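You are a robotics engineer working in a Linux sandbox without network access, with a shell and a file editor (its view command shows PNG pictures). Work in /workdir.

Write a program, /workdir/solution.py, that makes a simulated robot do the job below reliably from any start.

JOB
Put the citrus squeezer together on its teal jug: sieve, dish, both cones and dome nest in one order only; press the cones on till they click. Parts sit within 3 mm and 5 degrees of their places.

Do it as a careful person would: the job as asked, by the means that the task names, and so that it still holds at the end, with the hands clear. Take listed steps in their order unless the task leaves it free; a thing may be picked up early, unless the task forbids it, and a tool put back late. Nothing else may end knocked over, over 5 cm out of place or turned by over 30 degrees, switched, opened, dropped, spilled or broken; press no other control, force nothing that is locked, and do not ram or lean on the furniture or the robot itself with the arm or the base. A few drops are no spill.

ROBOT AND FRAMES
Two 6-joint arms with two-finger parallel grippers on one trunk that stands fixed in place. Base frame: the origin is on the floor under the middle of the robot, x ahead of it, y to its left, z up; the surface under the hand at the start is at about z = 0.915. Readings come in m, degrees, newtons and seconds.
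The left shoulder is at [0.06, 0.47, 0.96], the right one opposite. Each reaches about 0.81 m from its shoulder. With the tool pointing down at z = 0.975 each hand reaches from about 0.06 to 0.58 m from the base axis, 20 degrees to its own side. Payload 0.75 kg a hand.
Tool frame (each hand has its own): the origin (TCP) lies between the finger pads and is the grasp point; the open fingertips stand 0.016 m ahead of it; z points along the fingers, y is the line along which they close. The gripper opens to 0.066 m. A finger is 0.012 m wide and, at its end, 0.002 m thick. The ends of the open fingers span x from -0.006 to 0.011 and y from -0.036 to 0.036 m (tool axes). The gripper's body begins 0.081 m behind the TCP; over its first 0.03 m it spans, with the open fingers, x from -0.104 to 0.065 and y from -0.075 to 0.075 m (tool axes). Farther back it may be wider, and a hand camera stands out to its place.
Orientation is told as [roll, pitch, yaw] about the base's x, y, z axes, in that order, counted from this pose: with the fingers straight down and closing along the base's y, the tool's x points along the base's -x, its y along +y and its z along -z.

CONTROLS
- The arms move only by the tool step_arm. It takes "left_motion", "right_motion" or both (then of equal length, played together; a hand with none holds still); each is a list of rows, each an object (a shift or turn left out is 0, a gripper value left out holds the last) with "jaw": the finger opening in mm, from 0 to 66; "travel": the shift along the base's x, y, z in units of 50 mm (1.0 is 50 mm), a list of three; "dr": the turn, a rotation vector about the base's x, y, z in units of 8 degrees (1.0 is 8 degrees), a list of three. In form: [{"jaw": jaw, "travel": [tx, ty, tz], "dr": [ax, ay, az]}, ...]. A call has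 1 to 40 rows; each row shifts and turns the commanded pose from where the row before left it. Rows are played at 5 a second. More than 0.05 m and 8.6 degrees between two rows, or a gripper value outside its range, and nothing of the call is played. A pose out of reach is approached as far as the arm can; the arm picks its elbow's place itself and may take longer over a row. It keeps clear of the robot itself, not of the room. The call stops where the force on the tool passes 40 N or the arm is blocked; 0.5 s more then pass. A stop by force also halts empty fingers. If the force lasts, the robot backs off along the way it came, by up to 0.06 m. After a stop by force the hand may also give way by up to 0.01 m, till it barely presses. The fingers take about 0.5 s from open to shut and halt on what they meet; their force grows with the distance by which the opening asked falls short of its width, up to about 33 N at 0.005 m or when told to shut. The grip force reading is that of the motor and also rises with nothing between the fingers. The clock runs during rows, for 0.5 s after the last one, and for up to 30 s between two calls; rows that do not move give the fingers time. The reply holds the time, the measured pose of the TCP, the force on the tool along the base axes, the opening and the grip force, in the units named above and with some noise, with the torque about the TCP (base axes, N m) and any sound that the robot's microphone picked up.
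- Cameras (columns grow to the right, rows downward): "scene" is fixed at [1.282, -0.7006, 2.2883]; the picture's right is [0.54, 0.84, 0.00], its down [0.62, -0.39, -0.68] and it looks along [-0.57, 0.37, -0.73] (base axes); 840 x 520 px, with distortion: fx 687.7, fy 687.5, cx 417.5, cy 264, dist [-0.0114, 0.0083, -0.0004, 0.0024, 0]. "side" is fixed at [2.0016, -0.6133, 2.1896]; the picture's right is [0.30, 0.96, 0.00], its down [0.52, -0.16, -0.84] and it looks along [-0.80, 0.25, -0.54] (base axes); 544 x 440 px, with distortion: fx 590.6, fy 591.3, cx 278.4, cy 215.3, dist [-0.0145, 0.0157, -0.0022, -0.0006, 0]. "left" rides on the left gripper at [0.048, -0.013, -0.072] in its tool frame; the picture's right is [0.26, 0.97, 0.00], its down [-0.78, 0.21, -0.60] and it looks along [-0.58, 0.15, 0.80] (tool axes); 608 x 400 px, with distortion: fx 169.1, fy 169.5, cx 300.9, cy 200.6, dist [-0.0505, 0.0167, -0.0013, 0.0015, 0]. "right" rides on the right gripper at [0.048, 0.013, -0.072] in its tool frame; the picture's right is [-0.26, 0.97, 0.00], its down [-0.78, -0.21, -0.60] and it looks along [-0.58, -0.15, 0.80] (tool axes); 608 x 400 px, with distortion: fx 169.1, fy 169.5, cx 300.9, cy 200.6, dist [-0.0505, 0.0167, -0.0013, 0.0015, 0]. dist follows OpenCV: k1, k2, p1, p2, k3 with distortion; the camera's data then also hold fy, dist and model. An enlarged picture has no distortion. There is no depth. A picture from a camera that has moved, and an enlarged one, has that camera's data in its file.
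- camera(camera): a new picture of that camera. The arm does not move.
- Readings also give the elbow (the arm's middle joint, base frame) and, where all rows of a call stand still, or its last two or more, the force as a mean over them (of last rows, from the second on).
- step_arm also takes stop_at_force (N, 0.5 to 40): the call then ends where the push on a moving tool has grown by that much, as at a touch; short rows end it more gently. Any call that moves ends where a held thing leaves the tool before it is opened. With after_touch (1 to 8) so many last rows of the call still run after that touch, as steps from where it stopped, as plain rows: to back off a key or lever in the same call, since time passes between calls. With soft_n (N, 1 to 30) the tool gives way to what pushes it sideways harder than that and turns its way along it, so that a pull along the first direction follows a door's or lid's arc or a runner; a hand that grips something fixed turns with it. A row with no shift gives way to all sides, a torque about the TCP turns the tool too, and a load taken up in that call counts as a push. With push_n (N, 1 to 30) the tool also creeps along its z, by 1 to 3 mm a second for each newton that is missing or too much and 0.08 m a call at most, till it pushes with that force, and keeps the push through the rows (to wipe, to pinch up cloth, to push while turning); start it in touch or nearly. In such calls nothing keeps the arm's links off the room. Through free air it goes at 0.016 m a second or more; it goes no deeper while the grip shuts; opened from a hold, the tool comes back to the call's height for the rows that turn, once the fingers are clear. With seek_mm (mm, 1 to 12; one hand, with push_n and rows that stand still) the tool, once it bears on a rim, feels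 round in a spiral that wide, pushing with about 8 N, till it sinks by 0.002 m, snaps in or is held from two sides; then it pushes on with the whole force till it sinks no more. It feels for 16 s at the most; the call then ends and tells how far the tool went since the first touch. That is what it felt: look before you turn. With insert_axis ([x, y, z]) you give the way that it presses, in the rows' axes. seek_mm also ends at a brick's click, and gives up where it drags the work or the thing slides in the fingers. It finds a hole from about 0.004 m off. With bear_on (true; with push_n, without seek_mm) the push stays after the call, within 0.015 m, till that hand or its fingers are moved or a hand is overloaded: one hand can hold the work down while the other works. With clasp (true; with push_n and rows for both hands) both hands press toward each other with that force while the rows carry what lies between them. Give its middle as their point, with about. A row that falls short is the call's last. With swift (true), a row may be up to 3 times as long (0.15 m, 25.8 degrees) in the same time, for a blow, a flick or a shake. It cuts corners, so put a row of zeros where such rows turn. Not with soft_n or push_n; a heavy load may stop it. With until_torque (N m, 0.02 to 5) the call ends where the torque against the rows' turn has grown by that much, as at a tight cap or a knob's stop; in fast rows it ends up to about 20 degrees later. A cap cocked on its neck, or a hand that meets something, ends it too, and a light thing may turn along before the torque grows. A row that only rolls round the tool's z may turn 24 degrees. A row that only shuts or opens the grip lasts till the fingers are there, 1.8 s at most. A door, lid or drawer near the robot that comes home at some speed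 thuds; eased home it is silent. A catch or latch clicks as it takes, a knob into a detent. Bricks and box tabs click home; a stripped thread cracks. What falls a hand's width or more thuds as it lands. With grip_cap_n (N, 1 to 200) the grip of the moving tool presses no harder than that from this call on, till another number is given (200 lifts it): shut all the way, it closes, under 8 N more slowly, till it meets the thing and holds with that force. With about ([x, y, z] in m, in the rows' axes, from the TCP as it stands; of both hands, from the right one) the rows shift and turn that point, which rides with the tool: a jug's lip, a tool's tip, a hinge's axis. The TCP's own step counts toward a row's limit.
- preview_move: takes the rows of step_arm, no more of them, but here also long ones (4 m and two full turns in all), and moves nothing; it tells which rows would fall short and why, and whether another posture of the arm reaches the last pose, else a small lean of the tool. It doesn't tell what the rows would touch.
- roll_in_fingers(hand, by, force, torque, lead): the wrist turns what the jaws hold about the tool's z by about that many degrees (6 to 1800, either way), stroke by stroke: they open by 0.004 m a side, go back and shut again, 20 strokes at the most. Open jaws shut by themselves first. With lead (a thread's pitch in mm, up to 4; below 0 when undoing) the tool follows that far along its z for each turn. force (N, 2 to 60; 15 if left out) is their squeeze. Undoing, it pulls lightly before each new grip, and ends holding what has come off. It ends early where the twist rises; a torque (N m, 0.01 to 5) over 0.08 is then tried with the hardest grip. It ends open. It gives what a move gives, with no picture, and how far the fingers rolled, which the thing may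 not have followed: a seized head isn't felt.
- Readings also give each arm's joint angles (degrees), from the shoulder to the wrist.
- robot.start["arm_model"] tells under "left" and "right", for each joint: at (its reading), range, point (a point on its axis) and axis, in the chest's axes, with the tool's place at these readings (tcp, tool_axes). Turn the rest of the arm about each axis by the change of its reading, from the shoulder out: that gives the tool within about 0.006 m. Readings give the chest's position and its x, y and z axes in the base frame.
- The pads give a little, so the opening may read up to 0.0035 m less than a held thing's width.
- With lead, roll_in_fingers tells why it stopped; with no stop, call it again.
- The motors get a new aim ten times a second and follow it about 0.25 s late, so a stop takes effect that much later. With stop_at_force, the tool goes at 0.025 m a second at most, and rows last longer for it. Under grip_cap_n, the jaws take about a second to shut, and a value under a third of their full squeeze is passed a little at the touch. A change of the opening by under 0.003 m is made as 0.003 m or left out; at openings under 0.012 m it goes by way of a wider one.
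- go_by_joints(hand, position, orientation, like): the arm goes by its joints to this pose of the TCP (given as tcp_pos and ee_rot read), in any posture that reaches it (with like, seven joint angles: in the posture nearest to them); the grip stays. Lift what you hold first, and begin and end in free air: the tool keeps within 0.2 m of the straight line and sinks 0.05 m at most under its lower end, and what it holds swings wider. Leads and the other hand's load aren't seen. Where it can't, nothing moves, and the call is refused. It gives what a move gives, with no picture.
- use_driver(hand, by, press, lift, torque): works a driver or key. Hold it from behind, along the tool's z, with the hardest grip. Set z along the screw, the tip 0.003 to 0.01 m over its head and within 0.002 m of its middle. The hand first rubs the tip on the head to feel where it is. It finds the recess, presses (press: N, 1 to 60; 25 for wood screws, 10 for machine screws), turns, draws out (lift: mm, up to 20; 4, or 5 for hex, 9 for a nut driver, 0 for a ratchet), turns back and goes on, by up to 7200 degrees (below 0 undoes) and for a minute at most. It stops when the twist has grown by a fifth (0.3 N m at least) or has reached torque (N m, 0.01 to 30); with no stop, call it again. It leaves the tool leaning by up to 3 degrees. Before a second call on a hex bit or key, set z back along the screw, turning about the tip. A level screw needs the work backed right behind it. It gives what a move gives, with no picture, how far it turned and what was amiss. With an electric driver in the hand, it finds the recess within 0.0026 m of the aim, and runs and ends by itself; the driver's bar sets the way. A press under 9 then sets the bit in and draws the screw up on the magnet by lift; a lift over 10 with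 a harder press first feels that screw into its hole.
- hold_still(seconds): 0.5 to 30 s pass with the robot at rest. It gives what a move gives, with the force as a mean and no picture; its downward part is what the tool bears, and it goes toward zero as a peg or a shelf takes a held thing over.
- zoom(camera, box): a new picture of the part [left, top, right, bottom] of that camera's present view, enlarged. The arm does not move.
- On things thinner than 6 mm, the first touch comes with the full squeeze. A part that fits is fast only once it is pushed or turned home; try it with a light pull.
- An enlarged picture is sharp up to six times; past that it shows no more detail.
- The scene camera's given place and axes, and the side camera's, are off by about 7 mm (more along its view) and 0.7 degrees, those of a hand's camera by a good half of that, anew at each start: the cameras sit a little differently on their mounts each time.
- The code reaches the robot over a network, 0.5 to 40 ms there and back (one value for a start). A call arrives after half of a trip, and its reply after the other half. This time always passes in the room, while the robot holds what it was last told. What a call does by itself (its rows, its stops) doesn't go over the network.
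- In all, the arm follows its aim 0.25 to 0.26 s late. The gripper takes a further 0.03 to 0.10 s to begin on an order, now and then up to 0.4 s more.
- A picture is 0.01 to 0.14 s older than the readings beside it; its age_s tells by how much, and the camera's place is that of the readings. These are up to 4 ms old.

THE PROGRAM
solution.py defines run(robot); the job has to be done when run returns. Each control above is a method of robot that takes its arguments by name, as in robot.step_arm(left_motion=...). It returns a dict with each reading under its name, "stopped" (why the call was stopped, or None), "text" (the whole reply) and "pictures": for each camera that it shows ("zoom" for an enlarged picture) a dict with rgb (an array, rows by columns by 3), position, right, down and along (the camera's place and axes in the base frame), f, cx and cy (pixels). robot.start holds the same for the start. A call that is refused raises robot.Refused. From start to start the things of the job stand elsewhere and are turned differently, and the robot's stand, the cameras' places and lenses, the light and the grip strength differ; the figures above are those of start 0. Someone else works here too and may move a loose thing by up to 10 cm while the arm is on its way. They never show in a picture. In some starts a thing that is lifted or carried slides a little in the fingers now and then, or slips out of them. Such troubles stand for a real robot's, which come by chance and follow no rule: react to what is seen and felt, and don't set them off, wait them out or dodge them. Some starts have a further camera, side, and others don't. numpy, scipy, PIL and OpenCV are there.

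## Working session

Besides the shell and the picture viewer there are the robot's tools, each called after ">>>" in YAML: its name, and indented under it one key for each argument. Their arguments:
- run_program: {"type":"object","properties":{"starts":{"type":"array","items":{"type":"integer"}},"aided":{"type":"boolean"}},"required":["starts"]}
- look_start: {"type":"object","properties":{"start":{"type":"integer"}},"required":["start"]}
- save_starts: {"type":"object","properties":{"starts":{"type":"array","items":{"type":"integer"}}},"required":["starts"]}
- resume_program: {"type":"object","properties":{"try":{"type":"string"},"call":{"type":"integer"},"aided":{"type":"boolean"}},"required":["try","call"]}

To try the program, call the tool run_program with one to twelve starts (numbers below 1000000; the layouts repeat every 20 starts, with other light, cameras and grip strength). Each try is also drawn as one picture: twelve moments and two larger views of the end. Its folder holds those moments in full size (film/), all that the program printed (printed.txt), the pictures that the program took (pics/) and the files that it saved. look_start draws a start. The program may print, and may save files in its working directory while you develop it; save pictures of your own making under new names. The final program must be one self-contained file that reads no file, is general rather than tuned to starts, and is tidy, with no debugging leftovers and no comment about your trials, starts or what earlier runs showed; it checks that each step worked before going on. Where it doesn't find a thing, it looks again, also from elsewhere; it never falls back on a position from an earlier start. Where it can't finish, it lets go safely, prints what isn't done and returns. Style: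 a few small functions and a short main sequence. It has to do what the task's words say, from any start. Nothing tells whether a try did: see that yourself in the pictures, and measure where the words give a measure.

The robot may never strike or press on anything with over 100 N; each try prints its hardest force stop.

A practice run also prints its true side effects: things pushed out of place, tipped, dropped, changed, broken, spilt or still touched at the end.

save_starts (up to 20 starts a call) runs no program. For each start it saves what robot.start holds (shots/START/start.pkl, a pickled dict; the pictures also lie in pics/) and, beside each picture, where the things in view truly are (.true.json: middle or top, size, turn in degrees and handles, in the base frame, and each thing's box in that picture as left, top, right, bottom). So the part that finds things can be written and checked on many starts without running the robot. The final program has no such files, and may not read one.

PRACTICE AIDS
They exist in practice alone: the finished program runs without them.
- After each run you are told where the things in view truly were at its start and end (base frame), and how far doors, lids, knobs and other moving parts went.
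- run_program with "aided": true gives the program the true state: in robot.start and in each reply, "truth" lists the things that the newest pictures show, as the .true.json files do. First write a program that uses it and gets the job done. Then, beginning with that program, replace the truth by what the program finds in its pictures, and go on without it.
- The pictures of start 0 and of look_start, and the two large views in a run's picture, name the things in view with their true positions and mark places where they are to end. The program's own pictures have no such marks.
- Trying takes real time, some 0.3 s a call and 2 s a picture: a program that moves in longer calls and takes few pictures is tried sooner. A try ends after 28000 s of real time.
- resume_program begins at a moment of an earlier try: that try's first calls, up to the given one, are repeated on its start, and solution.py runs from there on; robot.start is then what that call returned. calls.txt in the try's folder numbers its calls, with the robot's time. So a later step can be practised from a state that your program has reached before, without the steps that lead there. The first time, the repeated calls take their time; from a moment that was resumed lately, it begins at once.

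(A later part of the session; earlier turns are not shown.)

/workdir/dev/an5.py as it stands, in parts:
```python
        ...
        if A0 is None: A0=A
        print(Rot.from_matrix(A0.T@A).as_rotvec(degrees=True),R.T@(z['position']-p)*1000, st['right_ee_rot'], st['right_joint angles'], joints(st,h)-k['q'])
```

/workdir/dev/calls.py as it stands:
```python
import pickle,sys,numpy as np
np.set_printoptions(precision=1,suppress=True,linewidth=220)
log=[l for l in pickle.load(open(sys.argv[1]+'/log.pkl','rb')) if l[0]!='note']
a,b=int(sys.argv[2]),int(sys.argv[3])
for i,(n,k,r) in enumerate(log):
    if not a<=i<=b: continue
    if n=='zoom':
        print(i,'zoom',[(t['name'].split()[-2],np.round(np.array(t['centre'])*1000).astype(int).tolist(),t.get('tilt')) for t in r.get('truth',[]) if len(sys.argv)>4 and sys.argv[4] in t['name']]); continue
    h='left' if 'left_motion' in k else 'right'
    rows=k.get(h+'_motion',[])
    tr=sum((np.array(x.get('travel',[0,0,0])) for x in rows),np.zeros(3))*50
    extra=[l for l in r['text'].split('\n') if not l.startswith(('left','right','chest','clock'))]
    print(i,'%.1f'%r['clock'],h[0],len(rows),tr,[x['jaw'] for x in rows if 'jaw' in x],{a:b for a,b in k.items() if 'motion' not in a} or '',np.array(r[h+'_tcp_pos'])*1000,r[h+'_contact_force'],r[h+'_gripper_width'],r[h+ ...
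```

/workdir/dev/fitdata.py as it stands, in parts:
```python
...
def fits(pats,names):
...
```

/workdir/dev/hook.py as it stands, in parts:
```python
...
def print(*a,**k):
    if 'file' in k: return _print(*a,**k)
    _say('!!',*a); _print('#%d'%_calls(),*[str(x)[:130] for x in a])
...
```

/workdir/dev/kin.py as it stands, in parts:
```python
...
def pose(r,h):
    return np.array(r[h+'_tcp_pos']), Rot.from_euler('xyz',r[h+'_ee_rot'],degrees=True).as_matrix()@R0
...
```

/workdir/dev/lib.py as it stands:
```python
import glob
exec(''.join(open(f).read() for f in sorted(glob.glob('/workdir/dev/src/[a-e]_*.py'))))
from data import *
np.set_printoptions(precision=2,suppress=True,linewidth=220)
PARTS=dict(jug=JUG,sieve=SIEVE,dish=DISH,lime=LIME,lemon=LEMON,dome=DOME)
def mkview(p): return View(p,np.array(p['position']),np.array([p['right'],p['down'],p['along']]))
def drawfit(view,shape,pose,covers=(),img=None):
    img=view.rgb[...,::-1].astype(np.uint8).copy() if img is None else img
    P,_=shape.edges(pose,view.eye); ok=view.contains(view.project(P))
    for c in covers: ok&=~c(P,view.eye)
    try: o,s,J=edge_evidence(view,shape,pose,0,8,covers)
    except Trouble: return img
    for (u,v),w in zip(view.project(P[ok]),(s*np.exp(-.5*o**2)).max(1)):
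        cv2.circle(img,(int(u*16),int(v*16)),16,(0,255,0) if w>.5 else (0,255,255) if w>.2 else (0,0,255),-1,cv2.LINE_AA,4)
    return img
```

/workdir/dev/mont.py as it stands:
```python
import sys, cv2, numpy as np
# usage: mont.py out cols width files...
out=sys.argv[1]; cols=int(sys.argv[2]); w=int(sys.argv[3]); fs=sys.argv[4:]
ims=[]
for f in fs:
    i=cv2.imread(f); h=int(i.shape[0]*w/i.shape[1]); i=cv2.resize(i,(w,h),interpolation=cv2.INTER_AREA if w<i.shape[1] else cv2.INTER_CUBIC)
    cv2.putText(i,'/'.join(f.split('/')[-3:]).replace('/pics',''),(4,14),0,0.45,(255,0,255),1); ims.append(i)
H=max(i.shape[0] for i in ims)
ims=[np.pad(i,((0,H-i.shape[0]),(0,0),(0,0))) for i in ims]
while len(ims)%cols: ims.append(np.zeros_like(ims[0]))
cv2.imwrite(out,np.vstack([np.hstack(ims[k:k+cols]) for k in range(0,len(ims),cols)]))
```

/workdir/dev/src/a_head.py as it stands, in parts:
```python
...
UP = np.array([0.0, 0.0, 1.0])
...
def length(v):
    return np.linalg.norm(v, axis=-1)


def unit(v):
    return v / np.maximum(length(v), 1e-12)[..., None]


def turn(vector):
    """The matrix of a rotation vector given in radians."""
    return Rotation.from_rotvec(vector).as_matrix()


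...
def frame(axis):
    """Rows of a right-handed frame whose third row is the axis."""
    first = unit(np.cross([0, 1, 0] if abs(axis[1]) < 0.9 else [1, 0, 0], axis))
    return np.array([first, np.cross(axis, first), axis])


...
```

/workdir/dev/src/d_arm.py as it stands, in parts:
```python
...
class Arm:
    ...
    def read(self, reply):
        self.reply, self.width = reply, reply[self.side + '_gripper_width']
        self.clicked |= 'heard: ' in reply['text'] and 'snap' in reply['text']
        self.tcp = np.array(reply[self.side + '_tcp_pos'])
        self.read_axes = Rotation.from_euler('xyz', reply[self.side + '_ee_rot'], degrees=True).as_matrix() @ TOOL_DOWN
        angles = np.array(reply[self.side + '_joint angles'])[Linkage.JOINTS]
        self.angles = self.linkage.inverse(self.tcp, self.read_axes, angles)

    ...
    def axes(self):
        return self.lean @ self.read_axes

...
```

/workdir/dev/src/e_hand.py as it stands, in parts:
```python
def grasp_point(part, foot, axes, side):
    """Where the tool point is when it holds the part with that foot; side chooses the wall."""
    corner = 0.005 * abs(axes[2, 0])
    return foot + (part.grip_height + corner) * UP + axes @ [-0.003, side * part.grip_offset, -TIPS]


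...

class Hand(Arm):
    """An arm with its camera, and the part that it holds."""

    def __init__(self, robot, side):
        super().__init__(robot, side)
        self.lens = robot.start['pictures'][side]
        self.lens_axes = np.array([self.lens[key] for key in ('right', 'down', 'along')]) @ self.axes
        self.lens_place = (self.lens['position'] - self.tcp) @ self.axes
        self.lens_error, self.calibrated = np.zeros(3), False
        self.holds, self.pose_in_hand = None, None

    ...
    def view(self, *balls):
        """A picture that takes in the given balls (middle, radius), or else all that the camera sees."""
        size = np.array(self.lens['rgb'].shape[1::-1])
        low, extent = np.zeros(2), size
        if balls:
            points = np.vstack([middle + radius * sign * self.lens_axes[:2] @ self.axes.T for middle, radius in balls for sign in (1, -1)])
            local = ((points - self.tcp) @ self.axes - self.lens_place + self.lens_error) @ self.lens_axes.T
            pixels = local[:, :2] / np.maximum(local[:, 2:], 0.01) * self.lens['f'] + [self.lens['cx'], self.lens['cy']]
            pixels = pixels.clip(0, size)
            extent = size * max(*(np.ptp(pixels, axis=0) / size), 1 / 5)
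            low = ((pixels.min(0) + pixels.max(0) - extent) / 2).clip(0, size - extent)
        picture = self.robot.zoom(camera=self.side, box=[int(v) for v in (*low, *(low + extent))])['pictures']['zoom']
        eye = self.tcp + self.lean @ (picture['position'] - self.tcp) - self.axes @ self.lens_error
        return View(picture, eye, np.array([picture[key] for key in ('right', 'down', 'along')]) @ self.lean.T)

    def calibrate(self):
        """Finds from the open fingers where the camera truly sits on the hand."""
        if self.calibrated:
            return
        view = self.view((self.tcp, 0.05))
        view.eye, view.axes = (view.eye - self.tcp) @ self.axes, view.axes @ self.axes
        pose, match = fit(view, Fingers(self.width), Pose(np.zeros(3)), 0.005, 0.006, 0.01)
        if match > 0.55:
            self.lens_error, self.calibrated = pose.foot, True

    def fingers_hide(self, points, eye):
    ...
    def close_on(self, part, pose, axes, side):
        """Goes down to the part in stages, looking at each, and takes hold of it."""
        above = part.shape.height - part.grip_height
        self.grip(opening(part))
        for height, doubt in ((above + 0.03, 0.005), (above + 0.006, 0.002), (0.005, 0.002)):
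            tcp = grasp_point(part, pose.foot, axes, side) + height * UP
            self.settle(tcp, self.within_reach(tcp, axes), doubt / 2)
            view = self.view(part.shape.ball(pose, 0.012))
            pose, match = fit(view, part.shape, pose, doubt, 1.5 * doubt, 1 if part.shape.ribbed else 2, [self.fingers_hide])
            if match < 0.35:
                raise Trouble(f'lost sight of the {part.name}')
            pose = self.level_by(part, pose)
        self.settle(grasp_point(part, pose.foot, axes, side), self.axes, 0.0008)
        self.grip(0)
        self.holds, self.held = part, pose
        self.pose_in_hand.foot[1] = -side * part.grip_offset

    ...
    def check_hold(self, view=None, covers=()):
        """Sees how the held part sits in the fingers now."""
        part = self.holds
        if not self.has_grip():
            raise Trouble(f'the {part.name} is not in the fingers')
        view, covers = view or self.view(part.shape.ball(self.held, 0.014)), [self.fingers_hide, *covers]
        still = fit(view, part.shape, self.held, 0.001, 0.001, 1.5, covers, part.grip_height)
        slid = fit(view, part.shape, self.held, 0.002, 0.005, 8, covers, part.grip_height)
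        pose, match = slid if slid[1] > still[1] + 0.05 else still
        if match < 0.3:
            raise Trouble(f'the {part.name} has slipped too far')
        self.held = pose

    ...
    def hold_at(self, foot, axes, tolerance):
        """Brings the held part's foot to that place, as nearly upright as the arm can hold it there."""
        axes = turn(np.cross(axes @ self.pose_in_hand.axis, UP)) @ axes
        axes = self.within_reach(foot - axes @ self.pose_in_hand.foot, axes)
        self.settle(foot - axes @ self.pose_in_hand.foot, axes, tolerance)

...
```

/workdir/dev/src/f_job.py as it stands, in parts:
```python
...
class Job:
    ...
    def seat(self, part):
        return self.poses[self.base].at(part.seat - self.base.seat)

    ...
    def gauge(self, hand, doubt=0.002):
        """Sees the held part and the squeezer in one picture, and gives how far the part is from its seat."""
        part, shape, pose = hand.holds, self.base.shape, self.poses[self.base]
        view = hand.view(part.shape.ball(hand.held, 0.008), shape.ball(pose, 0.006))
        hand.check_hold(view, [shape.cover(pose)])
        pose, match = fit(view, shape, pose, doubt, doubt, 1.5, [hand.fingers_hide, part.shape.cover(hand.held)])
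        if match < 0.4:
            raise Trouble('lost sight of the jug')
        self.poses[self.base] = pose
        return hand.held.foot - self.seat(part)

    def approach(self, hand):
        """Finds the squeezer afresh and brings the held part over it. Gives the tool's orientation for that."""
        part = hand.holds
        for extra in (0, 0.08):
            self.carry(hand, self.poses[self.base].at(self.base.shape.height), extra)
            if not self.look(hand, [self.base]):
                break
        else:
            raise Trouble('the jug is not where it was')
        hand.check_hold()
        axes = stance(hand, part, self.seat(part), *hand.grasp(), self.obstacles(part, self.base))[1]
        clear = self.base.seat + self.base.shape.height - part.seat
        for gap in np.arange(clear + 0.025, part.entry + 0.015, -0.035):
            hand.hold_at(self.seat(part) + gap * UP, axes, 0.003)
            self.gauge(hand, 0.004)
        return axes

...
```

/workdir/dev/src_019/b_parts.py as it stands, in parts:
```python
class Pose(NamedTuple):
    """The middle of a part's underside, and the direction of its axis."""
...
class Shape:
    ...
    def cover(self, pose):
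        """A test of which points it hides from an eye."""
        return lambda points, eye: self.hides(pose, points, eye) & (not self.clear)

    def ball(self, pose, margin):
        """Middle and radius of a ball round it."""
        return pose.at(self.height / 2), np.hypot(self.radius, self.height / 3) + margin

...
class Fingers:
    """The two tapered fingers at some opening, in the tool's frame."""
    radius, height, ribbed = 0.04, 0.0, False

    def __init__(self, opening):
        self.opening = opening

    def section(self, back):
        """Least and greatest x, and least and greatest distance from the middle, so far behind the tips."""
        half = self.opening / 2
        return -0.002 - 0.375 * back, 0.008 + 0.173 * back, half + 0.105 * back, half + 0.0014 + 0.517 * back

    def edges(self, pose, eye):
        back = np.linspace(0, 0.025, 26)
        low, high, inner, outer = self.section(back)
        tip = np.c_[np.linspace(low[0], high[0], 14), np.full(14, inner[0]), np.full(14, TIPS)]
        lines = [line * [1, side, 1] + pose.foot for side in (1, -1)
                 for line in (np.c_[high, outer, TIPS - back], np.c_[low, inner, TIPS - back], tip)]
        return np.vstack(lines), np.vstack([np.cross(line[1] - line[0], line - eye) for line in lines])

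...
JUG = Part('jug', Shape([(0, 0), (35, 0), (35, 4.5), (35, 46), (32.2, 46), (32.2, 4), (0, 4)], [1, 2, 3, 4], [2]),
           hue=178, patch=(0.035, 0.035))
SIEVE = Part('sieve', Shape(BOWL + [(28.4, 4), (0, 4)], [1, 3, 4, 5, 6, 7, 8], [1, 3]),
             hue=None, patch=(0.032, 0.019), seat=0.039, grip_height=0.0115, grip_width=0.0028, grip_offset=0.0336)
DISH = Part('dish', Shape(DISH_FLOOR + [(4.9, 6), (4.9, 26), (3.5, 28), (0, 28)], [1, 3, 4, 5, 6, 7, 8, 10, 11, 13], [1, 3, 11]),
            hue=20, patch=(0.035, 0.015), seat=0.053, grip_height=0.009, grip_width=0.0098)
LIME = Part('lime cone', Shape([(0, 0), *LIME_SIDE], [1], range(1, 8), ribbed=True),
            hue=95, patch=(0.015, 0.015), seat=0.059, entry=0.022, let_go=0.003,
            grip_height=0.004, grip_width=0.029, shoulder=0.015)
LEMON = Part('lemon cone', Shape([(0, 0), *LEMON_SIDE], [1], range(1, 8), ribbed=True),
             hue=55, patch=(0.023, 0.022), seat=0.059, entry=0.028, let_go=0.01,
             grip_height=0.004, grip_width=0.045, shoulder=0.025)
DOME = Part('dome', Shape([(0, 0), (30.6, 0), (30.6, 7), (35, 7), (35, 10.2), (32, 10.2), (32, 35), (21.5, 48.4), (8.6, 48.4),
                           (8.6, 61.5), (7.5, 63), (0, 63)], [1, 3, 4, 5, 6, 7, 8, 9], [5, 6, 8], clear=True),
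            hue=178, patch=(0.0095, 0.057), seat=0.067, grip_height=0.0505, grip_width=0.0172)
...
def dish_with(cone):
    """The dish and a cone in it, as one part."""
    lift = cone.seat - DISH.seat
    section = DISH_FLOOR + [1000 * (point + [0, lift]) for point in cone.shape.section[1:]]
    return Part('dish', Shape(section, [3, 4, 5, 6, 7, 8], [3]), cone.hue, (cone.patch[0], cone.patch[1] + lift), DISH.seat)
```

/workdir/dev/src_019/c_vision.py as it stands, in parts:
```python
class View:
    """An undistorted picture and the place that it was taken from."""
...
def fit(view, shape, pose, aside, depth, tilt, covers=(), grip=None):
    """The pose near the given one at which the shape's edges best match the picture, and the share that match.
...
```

```bash
cd /workdir; python dev/mont.py /tmp/m.png 2 600 runs/020_start17/fit_056.jpg runs/020_start17/fit_057.jpg runs/020_start17/fit_061.jpg runs/020_start17/fit_069.jpg; python dev/calls.py runs/020_start17 138 150 lime | cut -c1-200; grep fingers runs/020_start17/fits.txt;  awk '/pick lime/{exit} 1' runs/020_start17/fits.txt | grep -v "^\[.*0\.[0-2][0-9] \[" | cut -c1-140 | head -40
```

```text
138 117.2 l 6 [ 1.3 -0.9 82.4] []  [ 429.2   92.6 1135.4] [-14.0, 14.7, -13.1] 0.0235 0.2 
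139 121.7 l 20 [-136.1  381.1   25.5] []  [ 298.1  470.8 1165. ] [7.9, -1.8, 6.6] 0.0235 0.0 
140 125.4 r 16 [112.7 300.5 -25.1] []  [ 412.2 -179.3 1130.7] [-9.3, -8.5, -6.5] 0.0173 0.1 
141 zoom [('lime', [441, -153, 932], 0)]
142 zoom [('lime', [441, -153, 932], 0)]
143 zoom [('lime', [441, -153, 932], 0)]
144 127.2 r 2 [0. 0. 0.] [43.0]  [ 413.8 -177.4 1131.2] [-4.0, -4.3, -1.1] 0.0432 0.1 
145 131.1 r 17 [  24.1   32.3 -128.6] []  [ 434.4 -146.  1002.4] [-5.9, -9.6, -2.8] 0.0432 0.0 
146 131.8 r 1 [ 5.4 -2.1 -3.9] []  [ 438.6 -145.3  998.6] [-7.9, -10.8, -2.8] 0.0432 0.0 
147 zoom [('lime', [441, -153, 932], 0)]
148 133.0 r 2 [0. 0. 0.] [55.199999999999996]  [ 438.9 -145.6  998.6] [-7.8, -10.4, -2.4] 0.0552 0.0 
149 134.9 r 7 [ -1.5   0.4 136.1] []  [ 438.9 -145.9 1132.8] [-8.8, -12.0, -7.8] 0.0552 0.1 
150 139.1 r 18 [-136.2 -328.    28.4] []  [ 303.3 -471.6 1166.5] [-8.3, 2.3, -9.2] 0.0552 0.0 
[1 call 3] fingers 0.90 [ 4.7  2.1 -7.1] [ 4.7  2.1 -7.1] [0. 0.] 6
[13 call 18] fingers 0.93 [0.7 7.1 3.3] [0.7 7.1 3.3] [ 0. -0.] 6
[1 call 3] fingers 0.90 [ 4.7  2.1 -7.1] [ 4.7  2.1 -7.1] [0. 0.] 6
[3 call 5] jug 0.72 [431.   89.8 912.8] [ 13.  -18.2  -2.2] [ 0.2 -0.1] 15
[5 call 7] dish 0.80 [327.   36.5 914. ] [-1.   2.5 -1. ] [ 0.1 -0.4] 15
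[6 call 8] lemon cone 0.94 [353.7 216.7 915. ] [ 1.7 -1.3 -0. ] [-0.1  0.9] 15
[11 call 14] sieve 0.85 [481.8 -77.7 914.4] [-0.2  0.3 -0.6] [ 0.  -0.2] 15
[12 call 15] lime cone 0.78 [ 441.3 -157.7  912.5] [  5.3 -11.7  -2.5] [-0.4 -0. ] 15
[13 call 18] fingers 0.93 [0.7 7.1 3.3] [0.7 7.1 3.3] [ 0. -0.] 6
[15 call 20] dish 0.56 [351.2  61.3 936.5] [  5.2 -22.7  21.5] [-1.7 -3.6] 15
[18 call 23] sieve 0.30 [500.  -67.9 921.9] [-14.  -25.9   6.9] [-1.  -1.7] 15
[19 call 24] dome 0.72 [ 387.4 -259.8  918.9] [-4.6 -9.8  3.9] [-0.2 -0.1] 15
#24 pick sieve right (np.float64(86.67416287202335), 40, 1)
[21 call 27] dome 0.32 [433.4  94.9 927.2] [ -6.6 -29.1  12.2] [ 0.7 -4.2] 15
[22 call 28] sieve 0.87 [475.3 -68.5 920.6] [-2.7 -2.5  5.6] [ 1.3 -0.4] 15
[23 call 32] sieve 0.78 [471.7 -65.9 922.2] [-8.5  4.2  1.1] [ 1.2 -1.7] 7.5
[24 call 36] sieve 0.69 [472.5 -67.6 922.2] [-0.6  0.3 -1. ] [0.1 0.1] 3
[25 call 38] sieve 0.65 [472.9 -67.7 921.4] [ 0.3 -0.2 -0.8] [-0.1 -0.1] 3
[26 call 43] sieve 0.66 [470.8 -69.6 948.4] [-2.1 -1.6  2. ] [-0.6  0.7] 1
[26 call 43] sieve 0.66 [470.7 -69.6 948.4] [-2.1 -1.5  2.1] [-0.5  0.7] 5
#43 !! slide sieve [-2.2 -1.5  2. ] 1 deg
#43  picked 0.0022 [ 13.8 -34.   23.5] [39.8  1. ]
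[28 call 47] jug 0.82 [433.9  97.5 921.6] [ -0.1 -10.5   6.6] [0.2 1.1] 15
[29 call 48] sieve 0.65 [ 502.3  -20.  1037.9] [-0.3 -0.   0.3] [0.1 0.4] 1
[29 call 48] sieve 0.65 [ 502.3  -20.  1037.9] [-0.3 -0.   0.3] [0.1 0.4] 5
[30 call 50] sieve 0.64 [433.8 100.9 992.5] [-0.1 -0.2 -0.3] [-1.4 -2. ] 1
[30 call 50] sieve 0.64 [433.9 100.9 992.5] [-0.1 -0.2 -0.3] [-1.4 -2. ] 5
[30 call 50] jug 0.92 [423.6  95.7 924.1] [-10.9  -4.6   0.6] [0.8 0.3] 4
#50   gauge sieve [ 9.8  5.  29.4] axes [-1.4 -2. ] [0.8 0.3] true [ 9.   6.  29.5] [4, 0] [-11.3, -15.2, -3.3]
[31 call 59] sieve 0.68 [423.5  96.  976.8] [-0.1  0.2 -0.1] [0.7 0.4] 1
[31 call 59] sieve 0.68 [423.5  96.  976.8] [-0.1  0.2 -0.1] [0.7 0.4] 5
[31 call 59] jug 0.87 [423.   94.2 923.8] [-0.5 -1.5 -0.3] [0.9 0.8] 2
#59   gauge sieve [-0.2  1.2 14.1] axes [0.7 0.4] [0.9 0.8] true [ 0.   1.  13.5] [0, 0] [-4.6, -5.5, -5.8]
[32 call 66] sieve 0.66 [422.8  94.6 972.8] [-0.  -0.2  0. ] [1.  0.8] 1
[32 call 66] sieve 0.66 [422.8  94.6 972.8] [-0.  -0.2  0. ] [1.  0.8] 5
[32 call 66] jug 0.86 [423.4  94.4 923.2] [ 0.4  0.2 -0.5] [0.9 0.8] 2
#66   gauge sieve [-1.2 -0.3 10.6] axes [1.  0.8] [0.9 0.8] true [-1.  -1.  10.5] [0, 0] [8.4, 11.7, 2.9]
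[33 call 75] sieve 0.68 [423.7  95.6 972.2] [ 0.3  0.1 -0.3] [0.7 0.4] 1
[33 call 75] sieve 0.68 [423.7  95.6 972.2] [ 0.3  0.1 -0.3] [0.6 0.4] 5
[33 call 75] jug 0.86 [423.4  94.3 923.4] [ 0.  -0.1  0.1] [0.9 0.8] 2
#75   gauge sieve [-0.4  0.8  9.8] axes [0.7 0.4] [0.9 0.8] true [0.  1.  9.5] [0, 0] [9.4, 11.5, 3.0]
[34 call 79] sieve 0.69 [424.1  95.2 972.5] [-0.2  0.2  0.2] [0.6 0.4] 1
```

View /tmp/m.png

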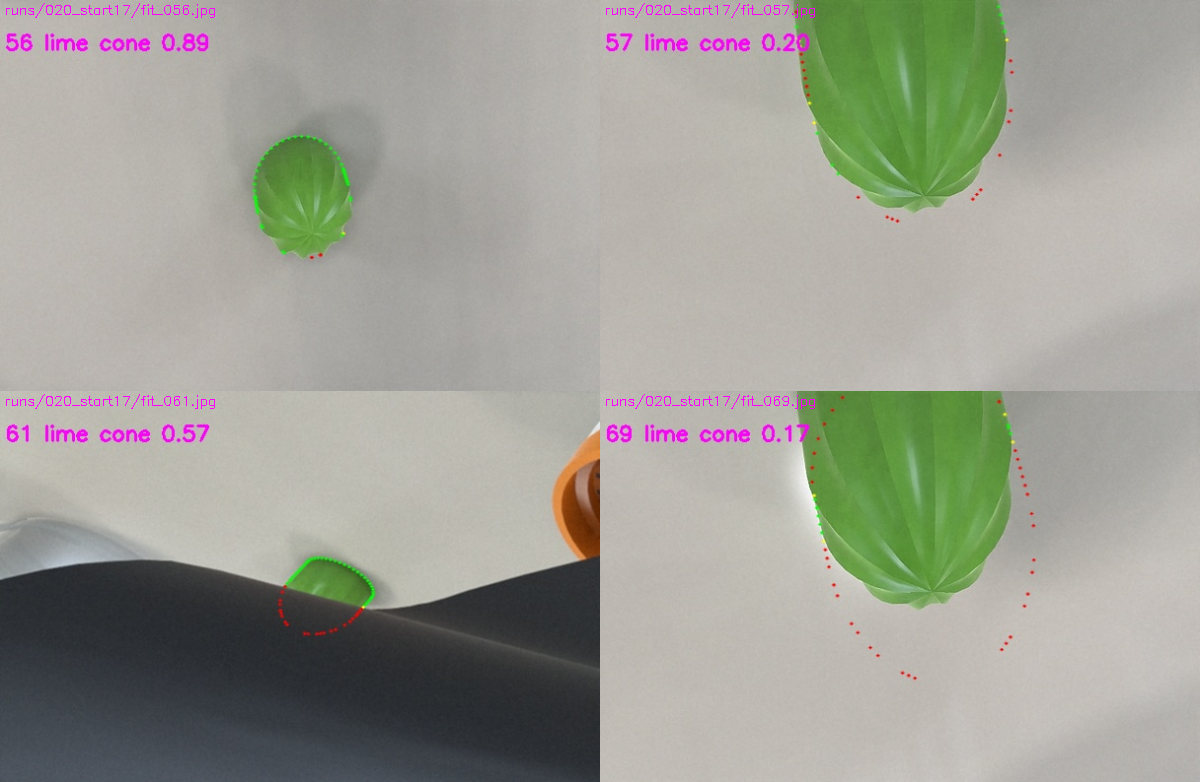

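```bash
cd /workdir; cat dev/fitdata.py; python - <<'E'
import pickle,glob,numpy as np,collections
np.set_printoptions(precision=1,suppress=True,linewidth=200)
D=collections.defaultdict(list)
for run in sorted(glob.glob('runs/01[89]_start*')+glob.glob('runs/020_start*')):
    for n,k,r in pickle.load(open(run+'/log.pkl','rb')):
        if n=='note' and k.get('kind')=='fit':
            D[(k['args'][:2],k['args'][3] is not None)].append((np.linalg.norm(k['pose'][0]-k['prior'][0])*1000,k['match'],run[5:],k['k'],k['name']))
for key,v in D.items():
    s=np.array([x[0] for x in v if x[1]>.35]); m=np.array([x[1] for x in v])
    print(key,len(v),'shift pct',np.percentile(s,[50,90,99,100]),'match pct',np.round(np.percentile(m,[0,1,5,50])*100))
    if key[0][1] in(0.002,0.004,0.003,0.005): print('    ',[(round(x[1],2),x[2],x[3],x[4]) for x in sorted(v,key=lambda x:x[1])[:6]])
E
```

```text
from lib import *
import pickle
NAMES={'lime cone':'lime','lemon cone':'lemon'}
class FH:
    def __init__(s,tcp,axes,width): s.tcp,s.axes,s.width=tcp,axes,width
    fingers_hide=Hand.fingers_hide
def fits(pats,names):
    out=[]
    for d in sorted(sum((glob.glob('/workdir/runs/'+p) for p in pats),[])):
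        log=pickle.load(open(d+'/log.pkl','rb')); last=log[0][2]; call=0
        for i,(n,k,r) in enumerate(log):
            if n not in('note','start'): call+=1
            if n in('step_arm','hold_still'): last=r
            if n=='zoom': z=r; side=k['camera']
            if n=='note' and k['kind']=='fit' and k['name'] in names:
                p=z['pictures']['zoom']; lean=k['axes'].T@np.array([p['right'],p['down'],p['along']])
                axes=lean@Rotation.from_euler('xyz',last[side+'_ee_rot'],degrees=True).as_matrix()@TOOL_DOWN
                h=FH(np.array(last[side+'_tcp_pos']),axes,last[side+'_gripper_width'])
                other=[kk for nn,kk,_ in log[i-1:i+2] if nn=='note' and kk.get('k')==k['k'] and kk is not k]
                out.append(dict(k,run=d[14:],call=call,pic=p,hand=h,side=side,grip=last[side+'_gripper_force'],other=other[0] if other else None,truth={N[t['name']]:t for t in z.get('truth',[]) if t['name'] in N}))
    return out
((0.005, 0.006), False) 54 shift pct [ 5.9  8.7 11.9 13.2] match pct [55. 61. 70. 89.]
((0.005, 0.015), False) 917 shift pct [ 4.5 17.5 43.3 56.3] match pct [ 0.  0.  5. 65.]
((0.005, 0.0075), False) 173 shift pct [ 2.9  5.8 12.5 17.5] match pct [ 0. 10. 17. 75.]
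((0.002, 0.003), False) 315 shift pct [0.6 1.6 2.6 4.2] match pct [ 2. 16. 57. 72.]
     [(np.float64(0.02), '019_start3', 71, 'lemon cone'), (np.float64(0.08), '019_start0', 18, 'sieve'), (np.float64(0.09), '018_start13', 21, 'sieve'), (np.float64(0.1), '020_start19', 24, 'sieve'), (np.float64(0.49), '020_start15', 74, 'lime cone'), (np.float64(0.53), '020_start16', 49, 'lime cone')]
((0.001, 0.001), True) 938 shift pct [0.5 1.4 2.8 5.4] match pct [35. 46. 50. 64.]
((0.002, 0.005), True) 938 shift pct [0.5 1.4 3.  5.4] match pct [36. 47. 51. 64.]
     [(np.float64(0.36), '019_start5', 85, 'lime cone'), (np.float64(0.39), '020_start25', 81, 'lime cone'), (np.float64(0.39), '020_start15', 83, 'lime cone'), (np.float64(0.4), '018_start12', 71, 'lime cone'), (np.float64(0.41), '020_start42', 69, 'lime cone'), (np.float64(0.43), '020_start43', 71, 'lime cone')]
((0.004, 0.004), False) 158 shift pct [ 3.   5.6  9.7 14.3] match pct [52. 55. 59. 74.]
     [(np.float64(0.52), '020_start19', 41, 'jug'), (np.float64(0.55), '019_start4', 117, 'dish+lemon'), (np.float64(0.56), '019_start3', 104, 'dish+lemon'), (np.float64(0.57), '019_start10', 92, 'dish+lemon'), (np.float64(0.57), '020_start15', 118, 'dish+lemon'), (np.float64(0.58), '019_start5', 112, 'dish+lemon')]
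((0.002, 0.002), False) 630 shift pct [0.6 1.4 2.8 5.6] match pct [44. 48. 51. 78.]
     [(np.float64(0.44), '018_start14', 88, 'dish+lemon'), (np.float64(0.46), '018_start14', 89, 'dish+lemon'), (np.float64(0.46), '019_start8', 110, 'dish+lemon'), (np.float64(0.46), '020_start15', 122, 'dish+lemon'), (np.float64(0.47), '019_start11', 112, 'dish+lemon'), (np.float64(0.47), '020_start43', 98, 'dish+lemon')]
```

```bash
cd /workdir; python dev/mont.py /tmp/m.png 2 600 runs/019_start5/fit_085.jpg runs/020_start25/fit_081.jpg runs/018_start14/fit_088.jpg runs/020_start15/fit_122.jpg; grep -h "fingers" runs/01[89]*/fits.txt runs/020*/fits.txt | sort -k5 | head -5
```

```text
[1 call 3] fingers 0.55 [0.3 5.3 1.2] [0.3 5.3 1.2] [ 0. -0.] 6
[1 call 3] fingers 0.67 [ 9.2  1.9 -9.4] [ 9.2  1.9 -9.4] [0. 0.] 6
[11 call 16] fingers 0.69 [ 3.6  1.  -7.4] [ 3.6  1.  -7.4] [ 0. -0.] 6
[1 call 3] fingers 0.71 [-2.9 -2.2  5.3] [-2.9 -2.2  5.3] [-0.  0.] 6
[1 call 3] fingers 0.71 [-5.2 -5.   6.4] [-5.2 -5.   6.4] [ 0. -0.] 6
```

View /tmp/m.png

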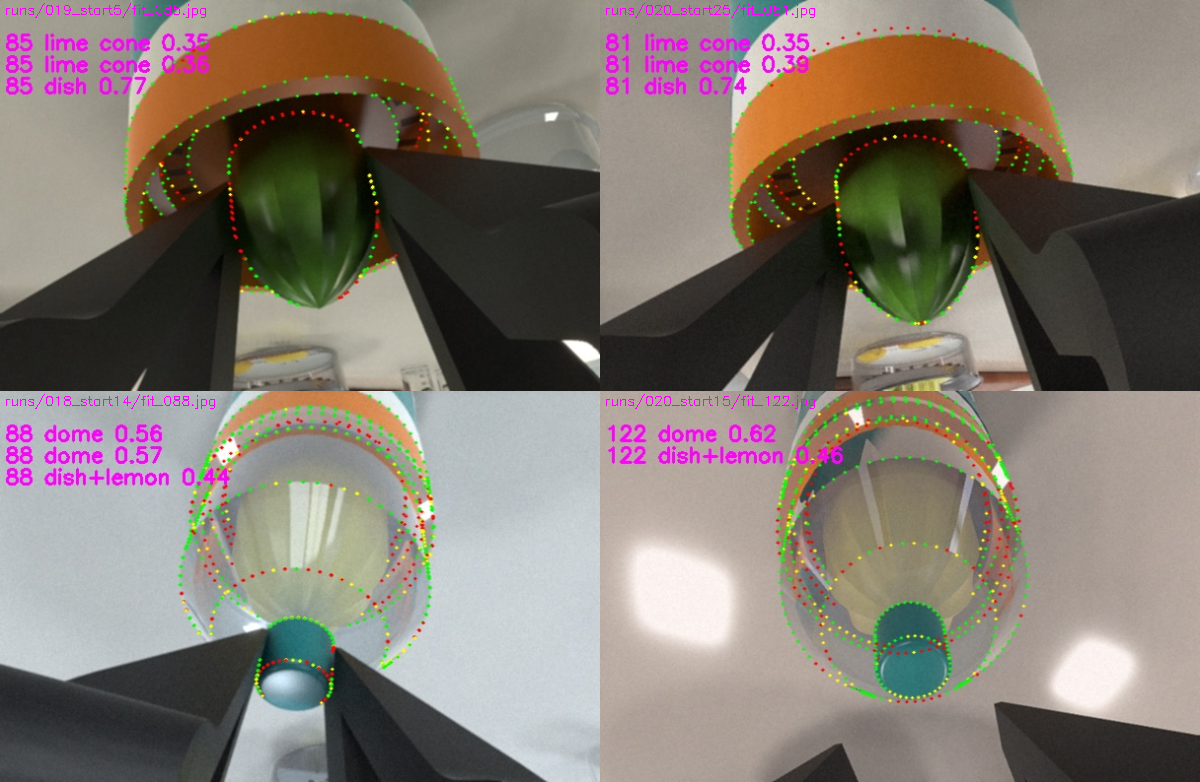

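```bash
cd /workdir; grep -H "fingers" runs/01[89]*/fits.txt runs/020*/fits.txt | sort -k5 | head -4 | cut -c1-100; F=$(grep -H "fingers" runs/01[89]*/fits.txt runs/020*/fits.txt | sort -k5 | head -4 | sed -E 's#(.*)/fits.txt:\[([0-9]+) .*#\1 \2#' | while read d k; do printf "%s/fit_%03d.jpg " $d $k; done); python dev/mont.py /tmp/m.png 2 600 $F
```

```text
runs/020_start28/fits.txt:[1 call 3] fingers 0.55 [0.3 5.3 1.2] [0.3 5.3 1.2] [ 0. -0.] 6
runs/019_start10/fits.txt:[1 call 3] fingers 0.67 [ 9.2  1.9 -9.4] [ 9.2  1.9 -9.4] [0. 0.] 6
runs/020_start15/fits.txt:[11 call 16] fingers 0.69 [ 3.6  1.  -7.4] [ 3.6  1.  -7.4] [ 0. -0.] 6
runs/020_start46/fits.txt:[1 call 3] fingers 0.71 [-2.9 -2.2  5.3] [-2.9 -2.2  5.3] [-0.  0.] 6
```

View /tmp/m.png

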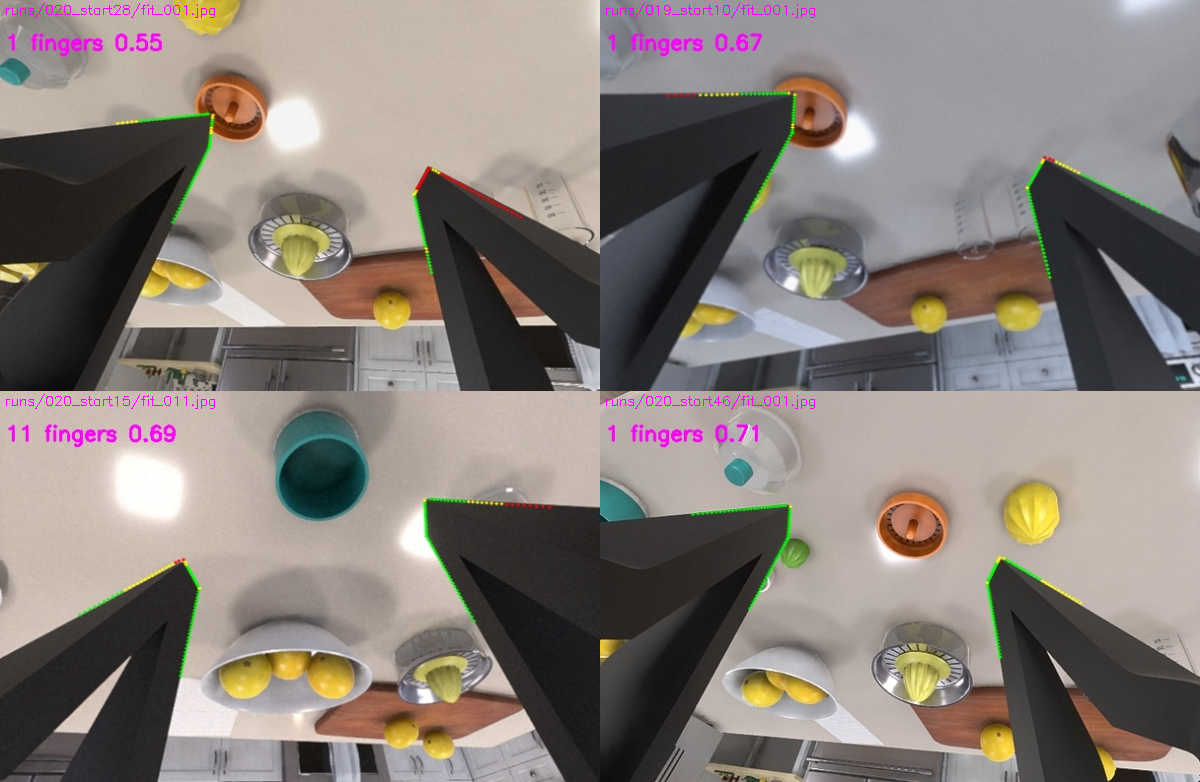

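```bash
cd /workdir; cat dev/lib.py | head -30; python - <<'E'
def sub(f,a,b):
    s=open(f).read(); assert s.count(a)==1,(f,a,s.count(a)); open(f,'w').write(s.replace(a,b))
A,B,D,H,J=['dev/src/'+n for n in('a_head.py','b_parts.py','d_arm.py','e_hand.py','f_job.py')]
sub(B,'''    """The two tapered fingers at some opening, in the tool's frame."""
    radius, height, ribbed = 0.04, 0.0, False
''','''    """The two tapered fingers at some opening, in the tool's frame. Their axis is the line along which they close."""
    radius, height, ribbed = 0.04, 0.0, False
    AXIS = np.array([0.0, 1.0, 0.0])
''')
sub(B,"""        lines = [line * [1, side, 1] + pose.foot for side in (1, -1)
""","""        lines = [line * [1, side, 1] @ turn(np.cross(pose.axis, self.AXIS)) + pose.foot for side in (1, -1)
""")
sub(H,"""        self.lens_error, self.calibrated = np.zeros(3), False
""","""        self.lens_shift, self.lens_turn, self.calibrated = np.zeros(3), np.eye(3), False
""")
sub(H,"- self.lens_place + self.lens_error)","- self.lens_place + self.lens_shift)")
sub(H,"""        eye = self.tcp + self.lean @ (picture['position'] - self.tcp) - self.axes @ self.lens_error
        return View(picture, eye, np.array([picture[key] for key in ('right', 'down', 'along')]) @ self.lean.T)
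""","""        eye, to_base = (picture['position'] - self.tcp) @ self.read_axes - self.lens_shift, self.lens_turn @ self.axes.T
        return View(picture, self.tcp + eye @ to_base, camera_axes(picture) @ self.read_axes @ to_base)
""")
sub(H,"np.array([self.lens[key] for key in ('right', 'down', 'along')]) @ self.axes","camera_axes(self.lens) @ self.axes")
sub(H,"class Hand(Arm):","""def camera_axes(picture):
    return np.array([picture['right'], picture['down'], picture['along']])


class Hand(Arm):""")
sub(H,"""Pose(np.zeros(3)), 0.005, 0.006, 0.01)
        if match > 0.55:
            self.lens_error, self.calibrated = pose.foot, True
""","""Pose(np.zeros(3), Fingers.AXIS), 0.005, 0.006, 0.8)
        if match > 0.55:
            self.lens_shift, self.lens_turn, self.calibrated = pose.foot, turn(np.cross(Fingers.AXIS, pose.axis)), True
""")
sub(H,"""        for height, doubt in ((above + 0.03, 0.005), (above + 0.006, 0.002), (0.005, 0.002)):
""","""        for height, doubt in ((above + 0.06, 0.008), (above + 0.03, 0.003), (above + 0.006, 0.002), (0.005, 0.002)):
""")
sub(H,"view = self.view(part.shape.ball(pose, 0.012))","view = self.view(part.shape.ball(pose, 0.004 + 4 * doubt))")
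sub(H,"        if match < 0.3:\n","        if match < 0.2:\n")
sub(J,"shape.ball(pose, 0.006))","shape.ball(pose, 3 * doubt))")
sub(J,"if match < 0.4:","if match < 0.3:")
E
sh dev/build.sh; cat > dev/t6.py <<'E'
from fitdata import *
res=[]
for d in fits(['01[89]_start*','020_start*'],['fingers']):
    v=View(d['pic'],d['eye'],d['axes'])
    out=[fit(v,Fingers(d['hand'].width),Pose(np.zeros(3),Fingers.AXIS),0.005,0.006,t) for t in(0.8,1.5)]
    res.append([d['match'],out[0][1],out[1][1]])
    if d['match']<.75 or out[0][1]<.85: print(d['run'],np.round(res[-1],2),np.round(d['pose'][0]*1000,1),[(np.round(o[0].foot*1000,1),np.round(np.degrees(o[0].axis[[0,2]]),1)) for o in out])
print(np.percentile(res,[0,10,50],axis=0).round(2))
E
cd dev; python t6.py
```

```text
import glob
exec(''.join(open(f).read() for f in sorted(glob.glob('/workdir/dev/src/[a-e]_*.py'))))
from data import *
np.set_printoptions(precision=2,suppress=True,linewidth=220)
PARTS=dict(jug=JUG,sieve=SIEVE,dish=DISH,lime=LIME,lemon=LEMON,dome=DOME)
def mkview(p): return View(p,np.array(p['position']),np.array([p['right'],p['down'],p['along']]))
def drawfit(view,shape,pose,covers=(),img=None):
    img=view.rgb[...,::-1].astype(np.uint8).copy() if img is None else img
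    P,_=shape.edges(pose,view.eye); ok=view.contains(view.project(P))
    for c in covers: ok&=~c(P,view.eye)
    try: o,s,J=edge_evidence(view,shape,pose,0,8,covers)
    except Trouble: return img
    for (u,v),w in zip(view.project(P[ok]),(s*np.exp(-.5*o**2)).max(1)):
        cv2.circle(img,(int(u*16),int(v*16)),16,(0,255,0) if w>.5 else (0,255,255) if w>.2 else (0,0,255),-1,cv2.LINE_AA,4)
    return img
019_start10 [0.67 0.9  0.9 ] [ 9.2  1.9 -9.4] [(array([ 9.2,  2. , -9.4]), array([-0.3, -0.2])), (array([ 9.2,  2. , -9.4]), array([-0.3, -0.2]))]
019_start8 [0.71 0.95 0.95] [-5.2 -5.   6.4] [(array([-5.2, -5. ,  6.4]), array([0.2, 0.7])), (array([-5.2, -5. ,  6.4]), array([0.1, 0.8]))]
020_start15 [0.74 0.93 0.93] [-0.8 -0.7  0.9] [(array([-0.7, -0.7,  1.1]), array([0.3, 0.4])), (array([-0.7, -0.7,  1.1]), array([0.2, 0.5]))]
020_start15 [0.69 0.94 0.94] [ 3.6  1.  -7.4] [(array([ 3.7,  0.8, -7.5]), array([ 0.6, -0.1])), (array([ 3.7,  0.8, -7.5]), array([ 0.7, -0.2]))]
020_start28 [0.55 0.93 0.93] [0.3 5.3 1.2] [(array([0.4, 5.2, 1.6]), array([0.6, 0.5])), (array([0.4, 5.2, 1.6]), array([0.6, 0.5]))]
020_start46 [0.71 0.94 0.94] [-2.9 -2.2  5.3] [(array([-2.9, -2. ,  5.1]), array([-0.5, -0.1])), (array([-2.9, -2. ,  5.1]), array([-0.6, -0. ]))]
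[[0.55 0.86 0.86]
 [0.75 0.89 0.89]
 [0.89 0.94 0.94]]
```

```bash
cd /workdir/dev; cat > t7.py <<'E'
from fitdata import *
import sys,collections
rng=np.random.default_rng(1)
SH={'jug':JUG.shape,'sieve':SIEVE.shape,'dish':DISH.shape,'lime cone':LIME.shape,'lemon cone':LEMON.shape,'dome':DOME.shape,'dish+lime':dish_with(LIME).shape,'dish+lemon':dish_with(LEMON).shape}
mode=sys.argv[1]
R=collections.defaultdict(list)
for d in fits(['020_start*'],list(SH)):
    if d['match']<.45 or d['args'][:2]!={'pick':(0.005,0.0075),'gauge':(0.004,0.004)}[mode]: continue
    v=View(d['pic'],d['eye'],d['axes']); sh=SH[d['name']]; true=Pose(*d['pose']); cov=[d['hand'].fingers_hide]
    if mode=='gauge': o=d['other']; cov.append(SH[o['name']].cover(Pose(*o['pose'])))
    for off in (0.003,0.014,0.022):
        a=rng.uniform(0,6.28); p=Pose(true.foot+off*unit(np.array([np.cos(a),np.sin(a),rng.normal()*.35])))
        for doubt in {'pick':(0.005,0.008),'gauge':(0.004,0.007)}[mode]:
            q,m=fit(v,sh,p,doubt,doubt*(1.5 if mode=='pick' else 1),(1 if sh.ribbed else 2) if mode=='pick' else 1.5,cov)
            R[(off,doubt)].append((length(q.foot-true.foot)*1000,m,d['name']))
for k,v in R.items():
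    bad=[(round(e,1),round(m,2),n) for e,m,n in v if e>2.5]
    print(k,len(v),'bad',len(bad),'of these accepted',[(float(e),float(m),n) for e,m,n in bad if m>.3][:12])
E
(python t7.py pick > /tmp/a.txt & python t7.py gauge > /tmp/b.txt; wait); cat /tmp/a.txt /tmp/b.txt
```

```text
(0.003, 0.005) 67 bad 0 of these accepted []
(0.003, 0.008) 67 bad 0 of these accepted []
(0.014, 0.005) 67 bad 0 of these accepted []
(0.014, 0.008) 67 bad 0 of these accepted []
(0.022, 0.005) 67 bad 47 of these accepted [(5.1, 0.37, 'dish'), (8.0, 0.42, 'dome'), (16.2, 0.36, 'lemon cone'), (13.3, 0.31, 'lemon cone'), (3.8, 0.47, 'sieve')]
(0.022, 0.008) 67 bad 8 of these accepted [(6.4, 0.35, 'dome')]
(0.003, 0.004) 68 bad 1 of these accepted [(6.0, 0.78, 'jug')]
(0.003, 0.007) 68 bad 1 of these accepted [(6.2, 0.77, 'jug')]
(0.014, 0.004) 68 bad 22 of these accepted [(9.0, 0.31, 'sieve'), (7.7, 0.39, 'sieve'), (7.9, 0.42, 'dish+lemon'), (5.7, 0.75, 'jug'), (8.6, 0.31, 'sieve'), (8.9, 0.4, 'sieve'), (6.2, 0.59, 'jug'), (3.7, 0.54, 'dish+lime'), (9.7, 0.5, 'dish+lemon'), (15.2, 0.37, 'dish+lemon'), (7.7, 0.43, 'sieve'), (15.7, 0.36, 'dish+lemon')]
(0.014, 0.007) 68 bad 7 of these accepted [(6.3, 0.77, 'jug'), (9.9, 0.49, 'dish+lemon'), (6.4, 0.45, 'dish+lemon'), (14.5, 0.34, 'dish+lemon'), (11.2, 0.33, 'dish+lemon')]
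(0.022, 0.004) 68 bad 68 of these accepted [(14.4, 0.37, 'sieve'), (4.9, 0.55, 'dish+lemon'), (6.1, 0.38, 'dish+lemon'), (12.7, 0.38, 'dish+lemon'), (10.8, 0.33, 'dish+lemon'), (17.3, 0.34, 'jug'), (15.1, 0.31, 'dish+lemon'), (7.7, 0.34, 'sieve'), (5.1, 0.41, 'jug'), (14.8, 0.41, 'dish+lime'), (10.2, 0.35, 'dish+lemon')]
(0.022, 0.007) 68 bad 24 of these accepted [(13.9, 0.35, 'dish+lemon'), (8.0, 0.51, 'jug'), (15.0, 0.36, 'dish+lemon'), (10.3, 0.36, 'dish+lemon'), (18.8, 0.31, 'jug'), (6.4, 0.31, 'sieve'), (10.7, 0.4, 'dish+lemon'), (14.6, 0.31, 'dish+lemon'), (5.6, 0.55, 'jug'), (7.9, 0.33, 'sieve'), (13.6, 0.31, 'dish+lemon'), (15.1, 0.33, 'dish+lemon')]
```

```bash
cd /workdir; python - <<'E'
import pickle
log=[l for l in pickle.load(open('runs/020_start17/log.pkl','rb')) if l[0]!='note']
print(log[147][1], log[146][2]['right_ee_rot'])
def sub(f,a,b):
    s=open(f).read(); assert s.count(a)==1,(f,a,s.count(a)); open(f,'w').write(s.replace(a,b))
A,B,D,H,J=['dev/src/'+n for n in('a_head.py','b_parts.py','d_arm.py','e_hand.py','f_job.py')]
sub(H,"""        for height, doubt in ((above + 0.06, 0.008), (above + 0.03, 0.003), (above + 0.006, 0.002), (0.005, 0.002)):
            tcp = grasp_point(part, pose.foot, axes, side) + height * UP
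""","""        for height, back, doubt in ((above + 0.025, 0.05, 0.008), (above + 0.02, 0.01, 0.003), (above + 0.006, 0, 0.002), (0.005, 0, 0.002)):
            tcp = grasp_point(part, pose.foot, axes, side) + height * UP - back * axes[:, 2]
""")
sub(J,"""        for gap in np.arange(clear + 0.025, part.entry + 0.015, -0.035):
            hand.hold_at(self.seat(part) + gap * UP, axes, 0.003)
            self.gauge(hand, 0.004)
""","""        hand.hold_at(self.seat(part) + (clear + 0.025) * UP - 0.06 * axes[:, 2], axes, 0.006)
        self.gauge(hand, 0.008)
        for gap in np.arange(clear + 0.02, part.entry + 0.01, -0.035):
            hand.hold_at(self.seat(part) + gap * UP, axes, 0.003)
            self.gauge(hand, 0.003)
""")
E
sh dev/build.sh; python -c "
import solution as S
for b,p in zip([S.JUG,S.SIEVE,S.DISH,S.dish_with(S.LIME),S.dish_with(S.LEMON)],S.ORDER):
    c=b.seat+b.shape.height-p.seat; print(p.name,c,S.np.arange(c+.02,p.entry+.01,-.035)*1000)"
```

```text
{'camera': 'right', 'box': [228, 57, 367, 148]} [4.8, -37.7, -23.4]
sieve 0.006999999999999999 [27.]
dish 0.006999999999999999 [27.]
lime cone 0.022000000000000006 [42.]
lemon cone 0.034 [54.]
dome 0.041999999999999996 [62. 27.]
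```

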